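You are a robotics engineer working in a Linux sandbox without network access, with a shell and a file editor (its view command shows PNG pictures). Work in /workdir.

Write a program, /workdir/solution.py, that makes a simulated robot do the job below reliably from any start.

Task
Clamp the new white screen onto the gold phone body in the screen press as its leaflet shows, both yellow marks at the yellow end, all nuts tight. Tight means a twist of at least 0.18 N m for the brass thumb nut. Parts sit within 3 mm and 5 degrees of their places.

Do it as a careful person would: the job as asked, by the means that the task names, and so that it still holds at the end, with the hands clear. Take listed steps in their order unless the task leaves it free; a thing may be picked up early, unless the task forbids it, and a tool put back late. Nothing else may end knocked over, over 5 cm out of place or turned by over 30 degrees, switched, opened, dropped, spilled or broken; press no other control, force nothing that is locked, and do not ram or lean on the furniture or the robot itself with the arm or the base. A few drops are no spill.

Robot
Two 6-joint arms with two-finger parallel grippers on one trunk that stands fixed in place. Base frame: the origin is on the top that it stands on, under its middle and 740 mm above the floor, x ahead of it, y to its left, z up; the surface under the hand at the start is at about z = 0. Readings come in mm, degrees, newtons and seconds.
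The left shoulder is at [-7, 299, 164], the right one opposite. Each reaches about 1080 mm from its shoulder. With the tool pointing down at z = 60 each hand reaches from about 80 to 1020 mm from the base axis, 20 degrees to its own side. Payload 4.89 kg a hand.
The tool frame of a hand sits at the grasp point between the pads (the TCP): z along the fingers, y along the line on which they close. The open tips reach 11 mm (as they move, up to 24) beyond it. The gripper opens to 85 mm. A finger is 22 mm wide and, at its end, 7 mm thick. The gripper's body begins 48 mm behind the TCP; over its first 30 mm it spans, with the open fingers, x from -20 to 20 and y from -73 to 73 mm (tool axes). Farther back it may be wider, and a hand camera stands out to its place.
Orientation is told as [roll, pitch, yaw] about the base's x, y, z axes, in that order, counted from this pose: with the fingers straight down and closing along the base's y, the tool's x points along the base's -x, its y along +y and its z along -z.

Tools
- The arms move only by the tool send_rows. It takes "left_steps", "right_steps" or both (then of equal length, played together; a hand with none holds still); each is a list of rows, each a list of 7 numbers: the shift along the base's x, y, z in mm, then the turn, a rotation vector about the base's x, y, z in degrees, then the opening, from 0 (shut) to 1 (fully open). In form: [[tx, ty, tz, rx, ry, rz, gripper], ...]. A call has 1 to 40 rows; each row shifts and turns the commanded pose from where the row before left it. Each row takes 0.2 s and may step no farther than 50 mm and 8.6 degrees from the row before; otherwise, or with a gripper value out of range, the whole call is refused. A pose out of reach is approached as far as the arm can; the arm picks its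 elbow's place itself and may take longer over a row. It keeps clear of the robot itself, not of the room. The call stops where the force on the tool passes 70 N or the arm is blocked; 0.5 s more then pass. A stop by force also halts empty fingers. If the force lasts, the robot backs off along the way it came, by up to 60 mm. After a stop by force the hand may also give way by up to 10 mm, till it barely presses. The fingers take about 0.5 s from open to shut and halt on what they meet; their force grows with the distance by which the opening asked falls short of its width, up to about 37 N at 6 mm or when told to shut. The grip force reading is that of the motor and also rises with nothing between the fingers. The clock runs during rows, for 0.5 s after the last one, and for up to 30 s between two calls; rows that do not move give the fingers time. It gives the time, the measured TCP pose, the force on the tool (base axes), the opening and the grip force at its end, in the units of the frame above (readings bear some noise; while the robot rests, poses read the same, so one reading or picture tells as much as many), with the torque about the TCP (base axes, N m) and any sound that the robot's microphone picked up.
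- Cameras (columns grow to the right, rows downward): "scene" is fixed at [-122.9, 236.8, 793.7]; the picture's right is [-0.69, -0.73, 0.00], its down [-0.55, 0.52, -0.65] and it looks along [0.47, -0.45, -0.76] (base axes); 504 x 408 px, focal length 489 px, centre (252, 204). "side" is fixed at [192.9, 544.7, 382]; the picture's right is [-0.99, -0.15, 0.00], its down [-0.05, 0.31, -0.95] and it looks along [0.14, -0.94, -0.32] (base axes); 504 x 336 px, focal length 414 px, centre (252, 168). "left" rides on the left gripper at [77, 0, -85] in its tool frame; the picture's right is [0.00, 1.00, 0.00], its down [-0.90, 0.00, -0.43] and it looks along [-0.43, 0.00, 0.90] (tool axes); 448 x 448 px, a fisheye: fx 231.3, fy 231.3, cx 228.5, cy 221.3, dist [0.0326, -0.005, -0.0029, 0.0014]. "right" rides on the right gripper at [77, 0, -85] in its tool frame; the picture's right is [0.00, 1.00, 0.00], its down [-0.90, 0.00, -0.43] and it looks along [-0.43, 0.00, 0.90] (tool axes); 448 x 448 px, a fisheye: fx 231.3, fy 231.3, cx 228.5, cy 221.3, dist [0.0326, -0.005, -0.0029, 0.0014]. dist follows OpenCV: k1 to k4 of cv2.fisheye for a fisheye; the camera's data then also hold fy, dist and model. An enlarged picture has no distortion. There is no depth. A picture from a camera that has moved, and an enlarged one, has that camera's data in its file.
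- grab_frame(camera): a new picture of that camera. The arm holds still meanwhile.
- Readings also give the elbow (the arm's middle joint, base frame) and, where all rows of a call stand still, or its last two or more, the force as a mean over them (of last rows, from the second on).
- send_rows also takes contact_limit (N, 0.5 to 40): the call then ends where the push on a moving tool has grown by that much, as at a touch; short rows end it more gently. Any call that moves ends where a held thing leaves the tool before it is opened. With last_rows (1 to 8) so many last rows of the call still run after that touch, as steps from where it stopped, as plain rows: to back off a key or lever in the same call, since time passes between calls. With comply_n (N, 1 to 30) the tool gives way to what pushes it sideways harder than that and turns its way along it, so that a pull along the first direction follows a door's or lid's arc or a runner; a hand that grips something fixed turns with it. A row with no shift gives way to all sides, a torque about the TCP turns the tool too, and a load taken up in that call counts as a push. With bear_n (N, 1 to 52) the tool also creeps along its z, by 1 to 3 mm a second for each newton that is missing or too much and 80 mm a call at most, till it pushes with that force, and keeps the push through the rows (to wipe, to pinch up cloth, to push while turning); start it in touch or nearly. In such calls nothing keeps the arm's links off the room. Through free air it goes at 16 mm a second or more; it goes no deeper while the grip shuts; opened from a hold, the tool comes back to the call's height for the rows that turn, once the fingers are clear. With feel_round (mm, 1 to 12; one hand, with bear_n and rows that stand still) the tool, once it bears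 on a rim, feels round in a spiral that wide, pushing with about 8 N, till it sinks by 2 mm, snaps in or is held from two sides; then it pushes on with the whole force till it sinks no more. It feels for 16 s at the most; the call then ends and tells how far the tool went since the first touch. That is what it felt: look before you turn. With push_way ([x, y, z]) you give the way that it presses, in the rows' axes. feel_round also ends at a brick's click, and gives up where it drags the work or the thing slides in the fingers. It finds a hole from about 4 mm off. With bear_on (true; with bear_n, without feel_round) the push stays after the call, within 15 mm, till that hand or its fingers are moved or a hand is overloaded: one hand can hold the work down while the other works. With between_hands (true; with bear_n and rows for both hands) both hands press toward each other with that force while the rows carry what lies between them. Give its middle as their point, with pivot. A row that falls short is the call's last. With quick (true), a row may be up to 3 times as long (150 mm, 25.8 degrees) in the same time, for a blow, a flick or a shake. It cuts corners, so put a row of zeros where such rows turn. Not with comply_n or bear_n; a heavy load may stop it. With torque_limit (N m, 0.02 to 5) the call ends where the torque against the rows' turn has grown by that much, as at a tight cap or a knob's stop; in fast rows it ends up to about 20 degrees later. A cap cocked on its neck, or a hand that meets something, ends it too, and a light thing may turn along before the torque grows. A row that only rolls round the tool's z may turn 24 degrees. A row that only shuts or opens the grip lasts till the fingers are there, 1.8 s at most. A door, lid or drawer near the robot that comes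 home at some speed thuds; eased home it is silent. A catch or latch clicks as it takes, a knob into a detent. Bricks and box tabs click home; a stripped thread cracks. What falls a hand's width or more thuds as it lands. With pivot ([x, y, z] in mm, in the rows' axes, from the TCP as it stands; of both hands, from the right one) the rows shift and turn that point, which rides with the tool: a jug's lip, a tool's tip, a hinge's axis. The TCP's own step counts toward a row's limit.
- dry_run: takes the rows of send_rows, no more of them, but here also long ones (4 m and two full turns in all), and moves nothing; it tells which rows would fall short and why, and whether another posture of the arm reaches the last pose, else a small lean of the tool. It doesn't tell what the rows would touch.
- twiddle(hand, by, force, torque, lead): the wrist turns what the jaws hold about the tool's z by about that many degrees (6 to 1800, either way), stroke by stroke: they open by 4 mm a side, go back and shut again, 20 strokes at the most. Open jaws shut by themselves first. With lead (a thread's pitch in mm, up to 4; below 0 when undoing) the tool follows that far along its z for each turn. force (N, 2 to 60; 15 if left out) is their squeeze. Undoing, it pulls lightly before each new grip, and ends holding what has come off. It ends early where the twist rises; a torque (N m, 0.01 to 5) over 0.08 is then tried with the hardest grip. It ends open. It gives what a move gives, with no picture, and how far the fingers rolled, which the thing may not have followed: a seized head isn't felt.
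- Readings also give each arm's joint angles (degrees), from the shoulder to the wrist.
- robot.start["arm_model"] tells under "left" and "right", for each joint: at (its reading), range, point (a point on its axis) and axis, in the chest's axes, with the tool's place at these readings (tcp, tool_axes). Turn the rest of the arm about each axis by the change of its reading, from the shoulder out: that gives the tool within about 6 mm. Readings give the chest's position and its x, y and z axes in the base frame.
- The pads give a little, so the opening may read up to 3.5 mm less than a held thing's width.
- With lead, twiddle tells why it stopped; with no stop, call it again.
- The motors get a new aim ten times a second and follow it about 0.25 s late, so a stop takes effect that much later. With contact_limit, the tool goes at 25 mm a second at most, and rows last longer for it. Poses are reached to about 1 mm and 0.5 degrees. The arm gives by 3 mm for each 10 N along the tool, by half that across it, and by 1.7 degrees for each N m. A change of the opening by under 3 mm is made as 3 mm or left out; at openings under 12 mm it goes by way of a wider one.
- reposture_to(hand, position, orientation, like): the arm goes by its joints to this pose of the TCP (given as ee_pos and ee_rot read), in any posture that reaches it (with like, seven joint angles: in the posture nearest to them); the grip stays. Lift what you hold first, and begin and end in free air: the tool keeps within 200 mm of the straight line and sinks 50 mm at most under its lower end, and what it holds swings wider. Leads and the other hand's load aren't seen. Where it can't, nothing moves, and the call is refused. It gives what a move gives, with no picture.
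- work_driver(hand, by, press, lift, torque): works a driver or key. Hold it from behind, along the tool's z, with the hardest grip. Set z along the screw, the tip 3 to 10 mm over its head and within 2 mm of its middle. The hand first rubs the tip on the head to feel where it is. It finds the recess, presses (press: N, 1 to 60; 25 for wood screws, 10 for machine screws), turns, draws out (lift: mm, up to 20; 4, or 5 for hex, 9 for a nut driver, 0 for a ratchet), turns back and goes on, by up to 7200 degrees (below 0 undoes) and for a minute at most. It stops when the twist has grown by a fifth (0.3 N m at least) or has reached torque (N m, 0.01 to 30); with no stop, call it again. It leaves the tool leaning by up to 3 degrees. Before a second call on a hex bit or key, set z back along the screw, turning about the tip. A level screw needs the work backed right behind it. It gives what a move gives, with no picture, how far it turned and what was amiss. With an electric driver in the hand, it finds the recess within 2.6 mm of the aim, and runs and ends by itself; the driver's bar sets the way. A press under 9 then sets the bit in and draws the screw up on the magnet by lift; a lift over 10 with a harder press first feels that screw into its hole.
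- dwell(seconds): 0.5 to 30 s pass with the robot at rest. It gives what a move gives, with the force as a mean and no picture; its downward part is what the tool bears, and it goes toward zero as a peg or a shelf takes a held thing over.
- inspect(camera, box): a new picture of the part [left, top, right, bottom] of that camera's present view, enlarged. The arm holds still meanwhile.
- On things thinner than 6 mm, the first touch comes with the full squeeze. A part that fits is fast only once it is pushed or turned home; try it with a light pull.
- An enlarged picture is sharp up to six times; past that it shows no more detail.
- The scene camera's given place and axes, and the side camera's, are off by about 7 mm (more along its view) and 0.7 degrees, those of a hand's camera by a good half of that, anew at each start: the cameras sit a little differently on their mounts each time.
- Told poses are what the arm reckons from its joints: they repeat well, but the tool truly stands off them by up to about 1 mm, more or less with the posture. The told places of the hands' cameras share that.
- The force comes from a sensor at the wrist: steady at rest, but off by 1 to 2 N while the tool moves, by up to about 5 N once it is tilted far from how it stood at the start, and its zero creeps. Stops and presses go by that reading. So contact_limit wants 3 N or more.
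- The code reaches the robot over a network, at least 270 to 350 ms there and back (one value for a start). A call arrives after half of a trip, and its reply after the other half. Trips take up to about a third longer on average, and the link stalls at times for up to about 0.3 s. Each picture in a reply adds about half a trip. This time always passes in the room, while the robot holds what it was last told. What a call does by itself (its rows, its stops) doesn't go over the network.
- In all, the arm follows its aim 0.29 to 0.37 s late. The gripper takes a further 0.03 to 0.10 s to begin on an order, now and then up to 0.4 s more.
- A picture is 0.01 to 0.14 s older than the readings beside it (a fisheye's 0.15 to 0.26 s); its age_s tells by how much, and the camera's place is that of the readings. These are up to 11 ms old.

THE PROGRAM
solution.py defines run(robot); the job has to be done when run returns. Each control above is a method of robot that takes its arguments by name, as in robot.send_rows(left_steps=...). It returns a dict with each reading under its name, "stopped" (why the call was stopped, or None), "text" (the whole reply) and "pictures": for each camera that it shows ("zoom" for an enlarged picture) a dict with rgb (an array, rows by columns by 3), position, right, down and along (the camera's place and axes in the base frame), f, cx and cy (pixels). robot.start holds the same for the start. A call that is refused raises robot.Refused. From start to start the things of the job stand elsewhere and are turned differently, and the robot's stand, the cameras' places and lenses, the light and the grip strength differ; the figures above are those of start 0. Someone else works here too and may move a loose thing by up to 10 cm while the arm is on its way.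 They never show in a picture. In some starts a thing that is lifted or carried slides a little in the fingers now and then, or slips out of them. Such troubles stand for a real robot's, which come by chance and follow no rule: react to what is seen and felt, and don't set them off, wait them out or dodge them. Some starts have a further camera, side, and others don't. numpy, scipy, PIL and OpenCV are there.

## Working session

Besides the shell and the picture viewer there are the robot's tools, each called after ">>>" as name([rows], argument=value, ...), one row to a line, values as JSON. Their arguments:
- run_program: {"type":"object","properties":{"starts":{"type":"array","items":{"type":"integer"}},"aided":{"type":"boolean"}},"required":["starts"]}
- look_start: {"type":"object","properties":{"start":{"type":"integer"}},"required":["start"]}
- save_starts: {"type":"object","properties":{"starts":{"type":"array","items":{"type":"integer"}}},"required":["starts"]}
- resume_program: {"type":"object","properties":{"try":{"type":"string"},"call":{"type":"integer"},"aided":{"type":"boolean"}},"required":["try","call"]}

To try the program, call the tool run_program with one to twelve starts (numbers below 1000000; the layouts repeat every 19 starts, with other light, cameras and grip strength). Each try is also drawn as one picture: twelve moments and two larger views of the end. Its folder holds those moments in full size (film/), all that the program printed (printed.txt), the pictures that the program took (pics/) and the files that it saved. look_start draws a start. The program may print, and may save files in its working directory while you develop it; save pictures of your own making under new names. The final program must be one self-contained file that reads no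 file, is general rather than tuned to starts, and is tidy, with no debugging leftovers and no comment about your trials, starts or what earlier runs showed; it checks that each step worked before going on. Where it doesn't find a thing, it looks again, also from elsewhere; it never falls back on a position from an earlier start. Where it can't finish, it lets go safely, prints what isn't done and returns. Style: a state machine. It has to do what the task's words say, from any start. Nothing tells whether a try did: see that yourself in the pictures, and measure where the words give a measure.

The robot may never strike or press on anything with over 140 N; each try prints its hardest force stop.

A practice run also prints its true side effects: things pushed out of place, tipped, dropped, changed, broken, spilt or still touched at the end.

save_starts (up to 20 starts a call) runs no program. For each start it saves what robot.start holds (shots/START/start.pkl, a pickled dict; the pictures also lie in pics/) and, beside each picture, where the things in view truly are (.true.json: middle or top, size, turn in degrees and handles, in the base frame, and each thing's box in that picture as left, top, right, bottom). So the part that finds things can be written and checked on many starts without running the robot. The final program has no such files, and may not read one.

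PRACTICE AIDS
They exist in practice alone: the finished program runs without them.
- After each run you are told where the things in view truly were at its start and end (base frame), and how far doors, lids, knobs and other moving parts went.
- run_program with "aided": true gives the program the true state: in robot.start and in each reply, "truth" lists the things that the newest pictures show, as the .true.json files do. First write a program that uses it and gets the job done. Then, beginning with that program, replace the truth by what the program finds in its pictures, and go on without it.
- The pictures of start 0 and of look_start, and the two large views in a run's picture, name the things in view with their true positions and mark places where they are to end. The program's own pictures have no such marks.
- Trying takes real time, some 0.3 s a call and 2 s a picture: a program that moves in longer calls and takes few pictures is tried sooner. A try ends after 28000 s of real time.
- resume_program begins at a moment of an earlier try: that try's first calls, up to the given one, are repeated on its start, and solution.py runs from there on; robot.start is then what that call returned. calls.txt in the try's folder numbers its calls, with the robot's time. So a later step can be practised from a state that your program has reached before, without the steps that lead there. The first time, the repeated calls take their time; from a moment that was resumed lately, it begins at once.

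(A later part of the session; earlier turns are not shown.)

View /workdir/runs/002_start0/pics/001_zoom.png

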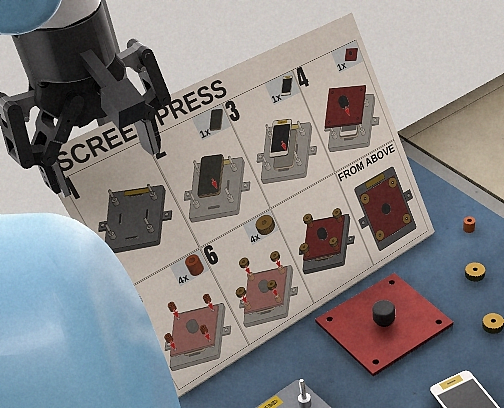

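View /workdir/runs/002_start0/pics/002_zoom.png

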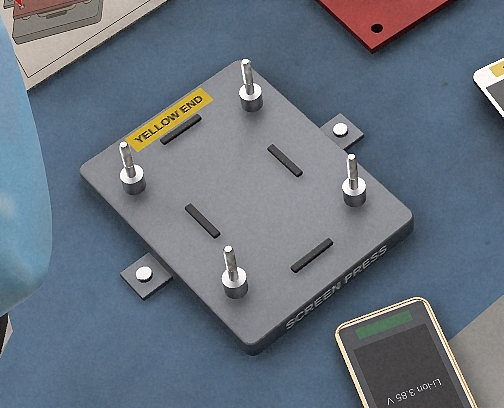

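View /workdir/runs/002_start0/pics/003_zoom.png

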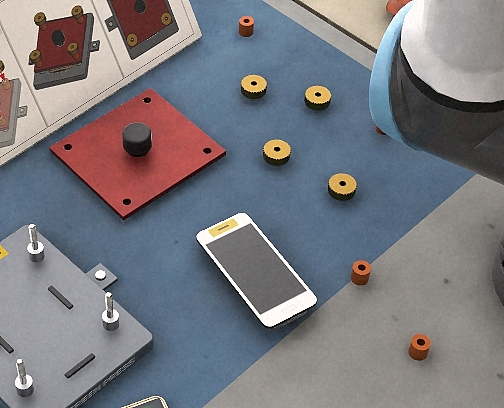

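View /workdir/runs/002_start0/film.png

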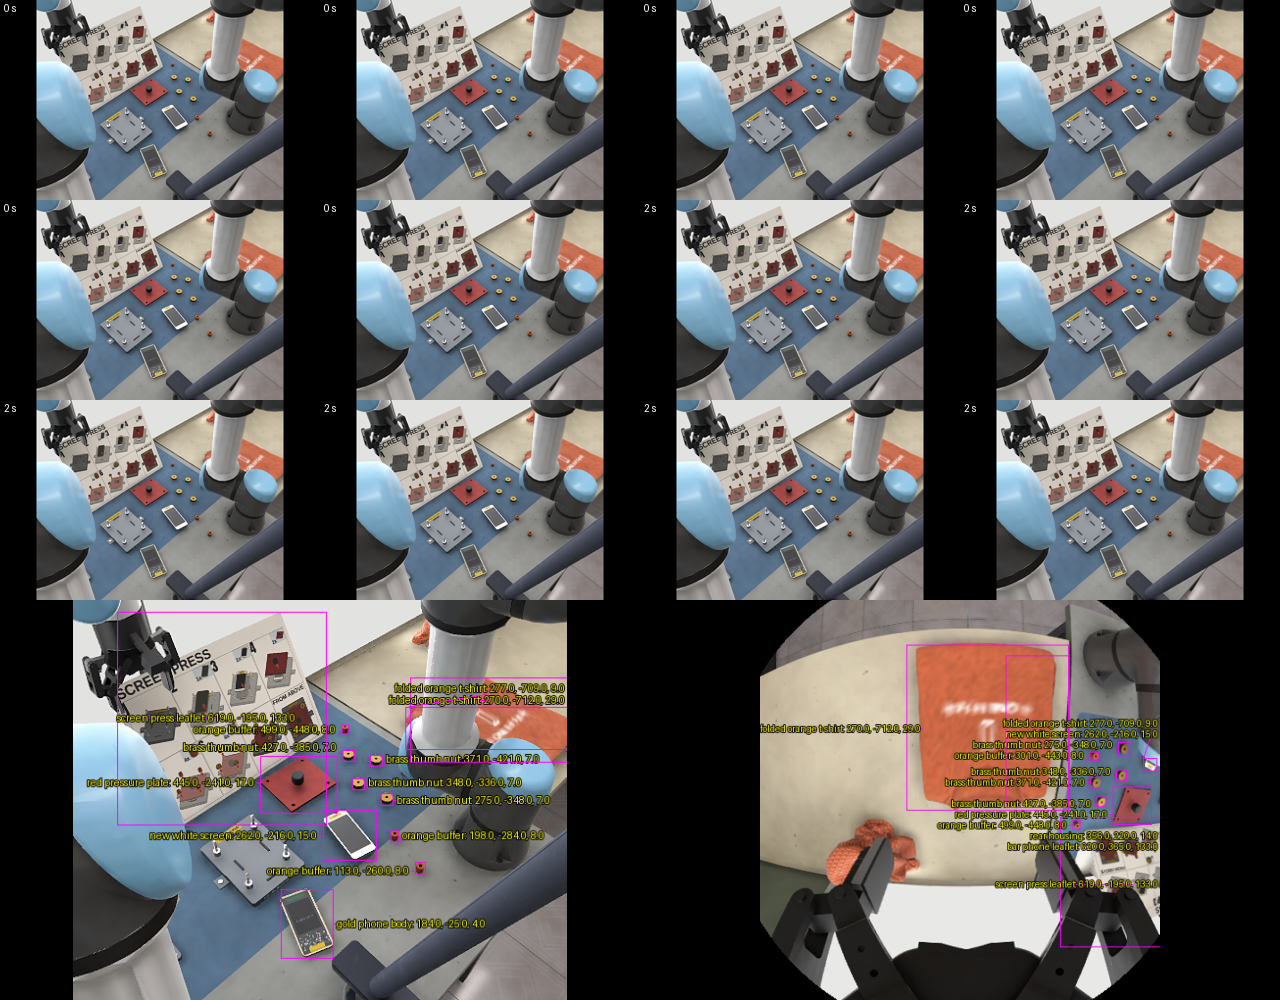

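```bash
cd /workdir; cat > /tmp/lay.py <<'EOF'
import pickle, json, numpy as np, cv2, glob
ims=[]
for s in range(19):
    d=pickle.load(open(f'shots/{s}/start.pkl','rb'))
    print(s, list(d['pictures']), 'L',d['left_ee_pos'],d['left_ee_rot'],'R',d['right_ee_pos'],d['right_ee_rot'], 'chest', d['chest position'], d['chest axes'][0])
    p=d['pictures']['scene']
    print('   scene',p['position'],p['along'],p['f'],p['rgb'].shape)
    seen={}
    for f in glob.glob(f'shots/{s}/pics/*.true.json'):
        for t in json.load(open(f))['things']:
            seen[(t['name'],tuple(t['centre']))]=t
    for k in sorted(seen):
        t=seen[k]
        if 'shirt' in k[0]: continue
        print('     ',t['name'],t['centre'],t['yaw'],t['size'] if s<2 else '', end=';')
    print()
    im=p['rgb'][:,:,::-1].copy()
    cv2.putText(im,str(s),(5,30),0,1,(0,0,255),2)
    ims.append(im)
ims.append(np.zeros_like(ims[0]))
for k in range(2):
    sub=ims[k*10:k*10+10]+[np.zeros_like(ims[0])]*2
    cv2.imwrite(f'pics/lay{k}.png',np.vstack([np.hstack(sub[i*4:i*4+4]) for i in range(3)]))
EOF
python3 /tmp/lay.py | sed 's/\.0//g; s/orange buffer/B/g; s/brass thumb nut/N/g; s/      / /g'
cat > solution.py <<'EOF'
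def run(robot):
    for box in ([60,85,144,153],[110,55,194,123],[160,20,244,88],[100,125,184,193],[140,100,224,168],[180,70,264,138]):
        robot.inspect(camera="scene", box=box)
    for box in ([0,85,126,169],[0,140,126,224],[50,160,176,244],[50,200,176,284]):
        robot.inspect(camera="side", box=box)
EOF
```

```text
0 ['scene', 'right', 'left', 'side'] L [560.8, -9.1, 306] [0.1, 0, 0.1] R [284.2, -763, 368.5] [0.1, -0.1, -0.1] chest [0.2, 0.1, 163.9] [1, 0004, 0]
   scene [-122.9  236.8  793.7] [ 0.4747 -0.4488 -0.7571] 489.1 (408, 504, 3)
 bar phone leaflet [620, 365, 133] -90 [420, 193, 265]; N [275, -348, 7] 87 [25, 25, 14]; N [348, -336, 7] 21 [25, 25, 14]; N [371, -421, 7] 67 [25, 25, 14]; N [427, -385, 7] -118 [25, 25, 14]; gold phone body [184, -25, 4] 69 [58, 122, 7]; new white screen [262, -216, 15] -102 [55, 119, 3]; B [113, -260, 8] 50 [16, 16, 16]; B [198, -284, 8] -59 [16, 16, 16]; B [301, -443, 8] -139 [16, 16, 16]; B [499, -448, 8] -133 [16, 16, 16]; rear housing [356, 220, 14] -90 [56, 126, 11]; red pressure plate [445, -241, 17] -3 [116, 128, 33]; screen press leaflet [619, -195, 133] -90 [420, 193, 265];
1 ['scene', 'right', 'left', 'side'] L [474.1, -26.3, 277.7] [0, 0, 0.1] R [301.4, -774.5, 331.7] [-0.2, 0, 0.2] chest [-0.1, 0.1, 164.1] [1, 0004, 0]
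   scene [ 342.7 -415.3 1075.1] [-0.1163  0.201  -0.9727] 530.2 (408, 504, 3)
 N [247, -448, 7] 4 [25, 25, 14]; N [319, -371, 7] 108 [25, 25, 14]; N [379, -452, 7] -102 [25, 25, 14]; N [461, -389, 7] 13 [25, 25, 14]; gold phone body [200, -84, 4] -109 [58, 122, 7]; new white screen [259, -292, 15] -89 [55, 119, 3]; B [154, -311, 8] 162 [16, 16, 16]; B [324, -206, 8] 16 [16, 16, 16]; B [397, -343, 8] 137 [16, 16, 16]; B [425, -129, 8] -67 [16, 16, 16]; rear housing [356, 220, 14] -90 [56, 126, 11]; red pressure plate [436, -238, 17] -6 [116, 128, 33]; screen press leaflet [619, -195, 133] -90 [420, 193, 265]; screen rest [259, -292, 7] -89 [40, 110, 13];
2 ['scene', 'right', 'left', 'side'] L [386, -42.8, 366.8] [0, 0, 0] R [307.7, -779.3, 364] [-0.2, 0, 0] chest [-0, 0.1, 164] [1, 0004, 0]
   scene [ 444.4 -400.8 1071.2] [-0.1902  0.1567 -0.9692] 474.3 (408, 504, 3)
 N [219, -440, 7] -93 ; N [271, -397, 7] -170 ; N [348, -307, 7] 52 ; N [443, -317, 7] -113 ; gold phone body [142, -171, 4] 178 ; new white screen [249, -267, 15] -89 ; B [225, -330, 8] 120 ; B [271, -126, 8] -57 ; B [428, -360, 8] 171 ; B [467, -488, 8] -128 ; rear housing [356, 220, 14] -90 ; red pressure plate [447, -181, 17] 0 ; screen press leaflet [619, -195, 133] -90 ; screen rest [249, -267, 7] -89 ;
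3 ['scene', 'right', 'left', 'side'] L [474.3, -20.3, 263.1] [0, 0.1, 0] R [529.2, -584.5, 278.7] [0, -0.1, 0] chest [0, 0.1, 164.1] [1, 0004, 0]
   scene [355.9 604.  336.4] [-0.1153 -0.9734 -0.1978] 547.5 (408, 504, 3)
 N [309, -361, 7] 98 ; N [345, -431, 7] 89 ; N [452, -398, 7] 111 ; N [469, -335, 7] 66 ; gold phone body [151, -71, 4] 74 ; new white screen [296, -270, 15] -90 ; B [88, -225, 8] 103 ; B [217, -153, 8] 177 ; B [246, -464, 8] 113 ; B [414, -355, 8] 160 ; rear housing [356, 220, 14] -90 ; red pressure plate [439, -228, 17] 10 ; screen press leaflet [619, -195, 133] -90 ; screen rest [296, -270, 7] -90 ;
4 ['scene', 'right', 'left', 'side'] L [472.1, -48.4, 284] [0, 0, 0] R [307.7, -779.2, 319.3] [-0.1, 0, 0.1] chest [0.1, -0, 164.1] [1, 0004, 0]
   scene [ 200.   -49.8 1003.3] [ 0695 -0.2341 -0.9697] 489.9 (408, 504, 3)
 N [303, -364, 7] 122 ; N [367, -379, 7] 81 ; N [436, -344, 7] 68 ; N [479, -478, 7] -76 ; gold phone body [275, -165, 4] -101 ; new white screen [236, -282, 15] -78 ; B [165, -400, 8] 152 ; B [358, -239, 8] -28 ; B [431, -445, 8] 159 ; B [562, -446, 8] 157 ; rear housing [356, 220, 14] -90 ; red pressure plate [451, -220, 17] 0 ; screen press leaflet [619, -195, 133] -90 ; screen rest [236, -282, 7] -78 ;
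5 ['scene', 'right', 'left', 'side'] L [388.5, -5.2, 357.2] [0, 0, 0] R [311.6, -784.4, 312.2] [0, 0, 0] chest [0.1, 0.2, 164] [1, 0, 0]
   scene [ 347.8  -73.1 1050.9] [-0.1803 -0.1425 -0.9732] 559 (408, 504, 3)
 N [224, -327, 7] -50 ; N [281, -338, 7] 118 ; N [298, -401, 7] 100 ; N [339, -287, 7] 38 ; gold phone body [157, -81, 4] -173 ; new white screen [214, -200, 15] -94 ; B [238, -271, 8] -64 ; B [252, -65, 8] 76 ; B [403, -286, 8] 172 ; B [444, -417, 8] 100 ; rear housing [306, 270, 14] -90 ; red pressure plate [390, -161, 17] 0 ; screen press leaflet [569, -145, 133] -90 ; screen rest [214, -200, 7] -94 ;
6 ['scene', 'right', 'left', 'side'] L [384.7, -55.7, 291.6] [0.1, 0, 0.1] R [207.7, -920.4, 325.3] [0, 0, 0] chest [0, 0.1, 163.9] [1, 0004, 0]
   scene [ 386.8 -451.3 1090.5] [-0.1797  0087 -0.9837] 463.9 (408, 504, 3)
 N [251, -532, 7] 132 ; N [324, -552, 7] 27 ; N [329, -607, 7] 43 ; N [371, -689, 7] -74 ; gold phone body [166, -231, 4] -143 ; new display [281, 160, 3] -90 ; new white screen [226, -428, 15] -59 ; B [76, -611, 8] 44 ; B [179, -680, 8] 156 ; B [369, -528, 8] 139 ; B [436, -674, 8] 11 ; rear housing [356, 20, 14] -90 ; red pressure plate [445, -410, 17] 3 ; steel inner frame [416, 145, 4] -90 ;
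7 ['scene', 'right', 'left', 'side'] L [473.4, -34.1, 285.7] [0, 0, 0] R [145.2, -789.3, 344.3] [0.1, 0, 0] chest [-0, -0, 164.1] [1, 0004, 0]
   scene [ 373.8 -101.5 1049.9] [-0.149  -0.1169 -0.9819] 560.5 (408, 504, 3)
 N [235, -319, 7] -109 ; N [248, -376, 7] -147 ; N [368, -359, 7] 73 ; N [470, -343, 7] 88 ; gold phone body [144, -122, 4] -69 ; new white screen [287, -222, 15] -94 ; B [153, -235, 8] -68 ; B [171, -421, 8] 121 ; B [307, -483, 8] -101 ; B [307, -282, 8] -55 ; rear housing [356, 220, 14] -90 ; red pressure plate [433, -224, 17] 2 ; screen press leaflet [619, -195, 133] -90 ; screen rest [287, -222, 7] -94 ;
8 ['scene', 'right', 'left', 'side'] L [560.6, -3.5, 346.5] [0, 0, 0.1] R [208.3, -919.1, 290.5] [-0.2, -0.1, 0.1] chest [0.2, -0.1, 164] [1, 0004, 0]
   scene [ 490. -373. 1173.] [-0.2422  094  -0.9657] 560.5 (408, 504, 3)
 bar phone leaflet [570, 265, 133] -90 ; N [216, -427, 7] 131 ; N [279, -535, 7] -120 ; N [280, -452, 7] 131 ; N [391, -501, 7] 16 ; gold phone body [203, -275, 4] 79 ; new white screen [229, -363, 15] -92 ; B [206, -124, 8] 164 ; B [304, -265, 8] -16 ; B [340, -539, 8] -155 ; B [360, -414, 8] -177 ; rear housing [306, 120, 14] -90 ; red pressure plate [394, -309, 17] 2 ; screen press leaflet [569, -295, 133] -90 ;
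9 ['scene', 'right', 'left', 'side'] L [474.7, -9.8, 292.7] [0, 0, 0.1] R [300.4, -773.5, 308.3] [-0.2, 0, 0] chest [-0.2, 0.1, 164.2] [1, 0004, 0]
   scene [ 234.5   15.3 1425.2] [-0614 -0.1259 -0.9901] 560.5 (408, 504, 3)
 N [304, -427, 7] -97 ; N [308, -338, 7] 84 ; N [374, -317, 7] 122 ; N [437, -352, 7] 139 ; gold phone body [249, -109, 4] -110 ; new white screen [239, -222, 15] -96 ; B [58, -107, 8] -166 ; B [127, -323, 8] 0 ; B [174, -400, 8] -154 ; B [210, -290, 8] 92 ; rear housing [306, 270, 14] -90 ; red pressure plate [395, -175, 17] 0 ; screen press leaflet [569, -145, 133] -90 ; screen rest [239, -222, 7] -96 ;
10 ['scene', 'right', 'left', 'side'] L [559.4, -52.2, 322.3] [-0.1, 0, 0.1] R [409.2, -522.2, 288.8] [0, -0.1, -0.1] chest [-0.1, 0, 164.1] [1, 0004, 0]
   scene [ 81.2  -2.5 985.7] [ 0.2306 -0.1913 -0.9541] 380.2 (408, 504, 3)
 N [288, -261, 7] -104 ; N [323, -213, 7] 80 ; N [368, -339, 7] -150 ; N [434, -369, 7] 86 ; gold phone body [150, -98, 4] -67 ; new white screen [189, -213, 15] -81 ; B [305, -427, 8] -55 ; B [399, -114, 8] 122 ; B [463, -121, 8] -90 ; B [486, -396, 8] -135 ; red pressure plate [451, -220, 17] 0 ; screen press leaflet [619, -195, 133] -90 ;
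11 ['scene', 'right', 'left', 'side'] L [553.1, -93.4, 278.4] [0, 0, 0] R [145.4, -789.3, 265.7] [0, 0, 0] chest [0.1, 0, 164] [1, 0004, 0]
   scene [ 430.1  -56.4 1001.6] [-0.1973 -0.1661 -0.9662] 560.5 (408, 504, 3)
 N [254, -355, 7] -165 ; N [311, -406, 7] 101 ; N [360, -338, 7] 95 ; N [448, -332, 7] 26 ; gold phone body [198, -97, 4] -87 ; new white screen [307, -269, 15] -86 ; B [132, -264, 8] -128 ; B [287, -471, 8] -15 ; B [343, -475, 8] 141 ; B [417, -441, 8] 67 ; red pressure plate [451, -220, 17] 0 ; screen press leaflet [619, -195, 133] -90 ; screen rest [307, -269, 7] -86 ;
12 ['scene', 'right', 'left', 'side'] L [385.5, -52.4, 325.9] [-0.1, -0.1, 0] R [408.3, -435.5, 292.6] [0, -0.1, 0.1] chest [-0.1, -0, 163.9] [1, 0004, 0]
   scene [ 122.  -245.6  996.2] [ 0.2031  0187 -0.979 ] 560.5 (408, 504, 3)
 N [303, -335, 7] -108 ; N [336, -418, 7] -89 ; N [377, -297, 7] -168 ; N [415, -413, 7] -113 ; gold phone body [198, -87, 4] -141 ; new white screen [176, -255, 15] -53 ; B [294, -211, 8] -10 ; B [347, -463, 8] -11 ; B [451, -344, 8] 112 ; B [476, -415, 8] -18 ; rear housing [356, 220, 14] -90 ; red pressure plate [205, -444, 17] -105 ; screen press leaflet [610, -186, 133] -89 ; screen rest [176, -255, 7] -53 ;
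13 ['scene', 'right', 'left', 'side'] L [384.8, -53.8, 359.1] [0, 0, 0.1] R [433.7, -485.8, 311.5] [0, 0, 0.1] chest [-0, -0.1, 164] [1, 0004, 0]
   scene [ 134.3 -441.3  970.9] [ 0.2     0.3084 -0.93  ] 560.5 (408, 504, 3)
 N [323, -376, 7] -72 ; N [345, -452, 7] -20 ; N [384, -400, 7] 18 ; N [428, -275, 7] 107 ; gold phone body [176, -95, 4] -115 ; new white screen [296, -270, 15] -90 ; B [205, -355, 8] 101 ; B [240, -199, 8] 47 ; B [373, -331, 8] -69 ; B [404, -455, 8] -28 ; rear housing [356, 220, 14] -90 ; red pressure plate [441, -171, 17] -175 ; screen press leaflet [619, -195, 133] -90 ; screen rest [296, -270, 7] -90 ;
14 ['scene', 'right', 'left', 'side'] L [467.2, -83.9, 294] [0, 0, 0.1] R [414.2, -503.3, 307.5] [0, -0.1, 0.1] chest [-0, -0, 163.9] [1, 0004, 0]
   scene [ 174.6  -54.2 1056.2] [ 0851 -0.1364 -0.987 ] 516.1 (408, 504, 3)
 N [351, -367, 7] -98 ; N [373, -303, 7] 92 ; N [398, -237, 7] 85 ; N [444, -328, 7] 59 ; gold phone body [200, -13, 4] -120 ; new white screen [303, -222, 15] -89 ; B [226, -288, 8] -62 ; B [284, -126, 8] -12 ; B [340, -104, 8] -50 ; B [561, -372, 8] -146 ; red pressure plate [104, -185, 17] 9 ; screen press leaflet [569, -69, 133] -81 ; screen rest [303, -222, 7] -89 ;
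15 ['scene', 'right', 'left', 'side'] L [473.1, -33.5, 293.5] [0, 0.1, 0] R [306.8, -779, 282.2] [0, 0, 0] chest [-0.1, -0.1, 164.1] [1, 0004, 0]
   scene [ 395.  -176.9 1052.6] [-0941 -0391 -0.9948] 539.3 (408, 504, 3)
 N [303, -320, 7] 98 ; N [336, -448, 7] 10 ; N [413, -344, 7] 63 ; N [458, -458, 7] 115 ; gold phone body [275, -146, 4] -88 ; new white screen [292, -241, 15] -68 ; B [118, -304, 8] 168 ; B [181, -263, 8] 65 ; B [189, -443, 8] -75 ; B [488, -304, 8] 113 ; rear housing [356, 220, 14] -90 ; red pressure plate [447, -182, 17] -1 ; screen press leaflet [619, -195, 133] -90 ; screen rest [292, -241, 7] -68 ;
16 ['scene', 'right', 'left', 'side'] L [384.6, -56.8, 311.1] [0, -0.1, 0.1] R [538.5, -563.1, 335.2] [0, -0.1, 0] chest [-0.1, -0, 164.1] [1, 0004, 0]
   scene [ 343.1 -392.4 1069.1] [-0677  0.2009 -0.9773] 548.5 (408, 504, 3)
 N [316, -368, 7] 86 ; N [333, -413, 7] -157 ; N [364, -362, 7] 77 ; N [400, -440, 7] -101 ; gold phone body [245, -163, 4] -128 ; new white screen [212, -288, 15] -82 ; B [89, -265, 8] -16 ; B [185, -407, 8] 99 ; B [338, -199, 8] 30 ; B [454, -319, 8] 132 ; rear housing [356, 220, 14] -90 ; red pressure plate [442, -218, 17] 6 ; screen press leaflet [619, -195, 133] -90 ; screen rest [212, -288, 7] -82 ;
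17 ['scene', 'right', 'left', 'side'] L [472.8, -45, 276.6] [0, 0, 0.1] R [289, -765.4, 295.1] [0, 0.1, 0.1] chest [-0.1, 0.1, 164] [1, 0004, 0]
   scene [ 337.8 -110.4 1064.8] [-0.1203 -0.115  -0.986 ] 560.5 (408, 504, 3)
 N [226, -431, 7] -11 ; N [252, -357, 7] 179 ; N [300, -456, 7] -166 ; N [444, -341, 7] -160 ; gold phone body [303, -164, 4] -100 ; new white screen [311, -273, 15] -101 ; B [99, -297, 8] -47 ; B [104, -162, 8] 179 ; B [193, -82, 8] 50 ; B [456, -448, 8] 25 ; rear housing [356, 220, 14] -90 ; red pressure plate [451, -220, 17] 0 ; screen press leaflet [619, -195, 133] -90 ; screen rest [311, -273, 7] -101 ;
18 ['scene', 'right', 'left', 'side'] L [473.2, -34.6, 269.7] [0, 0, 0] R [300.2, -773.7, 293.7] [-0.1, -0.1, 0] chest [0, -0, 164.1] [1, 0004, 0]
   scene [ 330.7 -162.7 1050.2] [-0688 -0845 -0.994 ] 560.5 (408, 504, 3)
 N [272, -419, 7] 169 ; N [344, -420, 7] 94 ; N [368, -346, 7] 180 ; N [408, -417, 7] -86 ; gold phone body [217, -165, 4] 85 ; new white screen [268, -282, 15] -76 ; B [137, -341, 8] -43 ; B [153, -273, 8] 36 ; B [416, -367, 8] -18 ; B [498, -496, 8] -65 ; rear housing [356, 220, 14] -90 ; red pressure plate [434, -217, 17] 4 ; screen press leaflet [619, -195, 133] -90 ; screen rest [268, -282, 7] -76 ;
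```

>>> run_program(starts=[0], aided=true)

```text
start 0: the program ran to its end; ended at 5 s after 10 calls; force stops 0; side effects: none; picture: runs/003_start0/film.png
truly, at the start (base frame, mm): gold phone body middle [184.0, -25.0, 4.0], turned 69.0 degrees; new white screen middle [262.0, -216.0, 15.0], turned -102.0 degrees; red pressure plate middle [445.0, -241.0, 17.0], turned -3.0 degrees; orange buffer middle [113.0, -260.0, 8.0], turned 50.0 degrees; orange buffer middle [301.0, -443.0, 8.0], turned -139.0 degrees; orange buffer middle [499.0, -448.0, 8.0], turned -133.0 degrees; orange buffer middle [198.0, -284.0, 8.0], turned -59.0 degrees; brass thumb nut middle [275.0, -348.0, 7.0], turned 87.0 degrees; brass thumb nut middle [371.0, -421.0, 7.0], turned 67.0 degrees; brass thumb nut middle [348.0, -336.0, 7.0], turned 21.0 degrees; brass thumb nut middle [427.0, -385.0, 7.0], turned -118.0 degrees; screen press leaflet middle [619.0, -195.0, 133.0], turned -90.0 degrees; folded orange t-shirt middle [270.0, -712.0, 29.0], turned -89.0 degrees; folded orange t-shirt middle [277.0, -709.0, 9.0], turned -91.0 degrees; rear housing middle [356.0, 220.0, 14.0], turned -90.0 degrees; bar phone leaflet middle [620.0, 365.0, 133.0], turned -90.0 degrees
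truly, at the end (base frame, mm): gold phone body middle [184.0, -25.0, 4.0], turned 69.0 degrees; new white screen middle [262.0, -216.0, 15.0], turned -102.0 degrees; red pressure plate middle [445.0, -241.0, 17.0], turned -3.0 degrees; orange buffer middle [113.0, -260.0, 8.0], turned 50.0 degrees; orange buffer middle [301.0, -443.0, 8.0], turned -139.0 degrees; orange buffer middle [499.0, -448.0, 8.0], turned -133.0 degrees; orange buffer middle [198.0, -284.0, 8.0], turned -59.0 degrees; brass thumb nut middle [275.0, -348.0, 7.0], turned 87.0 degrees; brass thumb nut middle [371.0, -421.0, 7.0], turned 67.0 degrees; brass thumb nut middle [348.0, -336.0, 7.0], turned 21.0 degrees; brass thumb nut middle [427.0, -385.0, 7.0], turned -118.0 degrees; screen press leaflet middle [619.0, -195.0, 133.0], turned -90.0 degrees; folded orange t-shirt middle [270.0, -712.0, 29.0], turned -89.0 degrees; folded orange t-shirt middle [277.0, -709.0, 9.0], turned -91.0 degrees; rear housing middle [356.0, 220.0, 14.0], turned -90.0 degrees; bar phone leaflet middle [620.0, 365.0, 133.0], turned -90.0 degrees
```

```bash
cd /workdir; cat > /tmp/mont.py <<'EOF'
import sys, cv2, numpy as np
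def mont(files,out,cols=3,scale=1.0):
    ims=[cv2.imread(f) for f in files]
    h=max(i.shape[0] for i in ims); w=max(i.shape[1] for i in ims)
    T=[]
    for f,i in zip(files,ims):
        t=np.zeros((h,w,3),np.uint8); t[:i.shape[0],:i.shape[1]]=i
        cv2.putText(t,f.split('/')[-1][:-4],(3,14),0,0.5,(0,255,255),1)
        T.append(t)
    while len(T)%cols: T.append(np.zeros((h,w,3),np.uint8))
    M=np.vstack([np.hstack(T[i:i+cols]) for i in range(0,len(T),cols)])
    if scale!=1: M=cv2.resize(M,None,fx=scale,fy=scale,interpolation=cv2.INTER_AREA if scale<1 else cv2.INTER_CUBIC)
    cv2.imwrite(out,M)
if __name__=='__main__':
    mont(sys.argv[4:],sys.argv[1],int(sys.argv[2]),float(sys.argv[3]))
EOF
mkdir -p tools; cp /tmp/mont.py tools/; python3 tools/mont.py pics/m.png 3 1 runs/003_start0/pics/00[1-6]_zoom.png runs/003_start0/pics/00[89]_zoom.png runs/003_start0/pics/010_zoom.png
```

```text
(no output)
```

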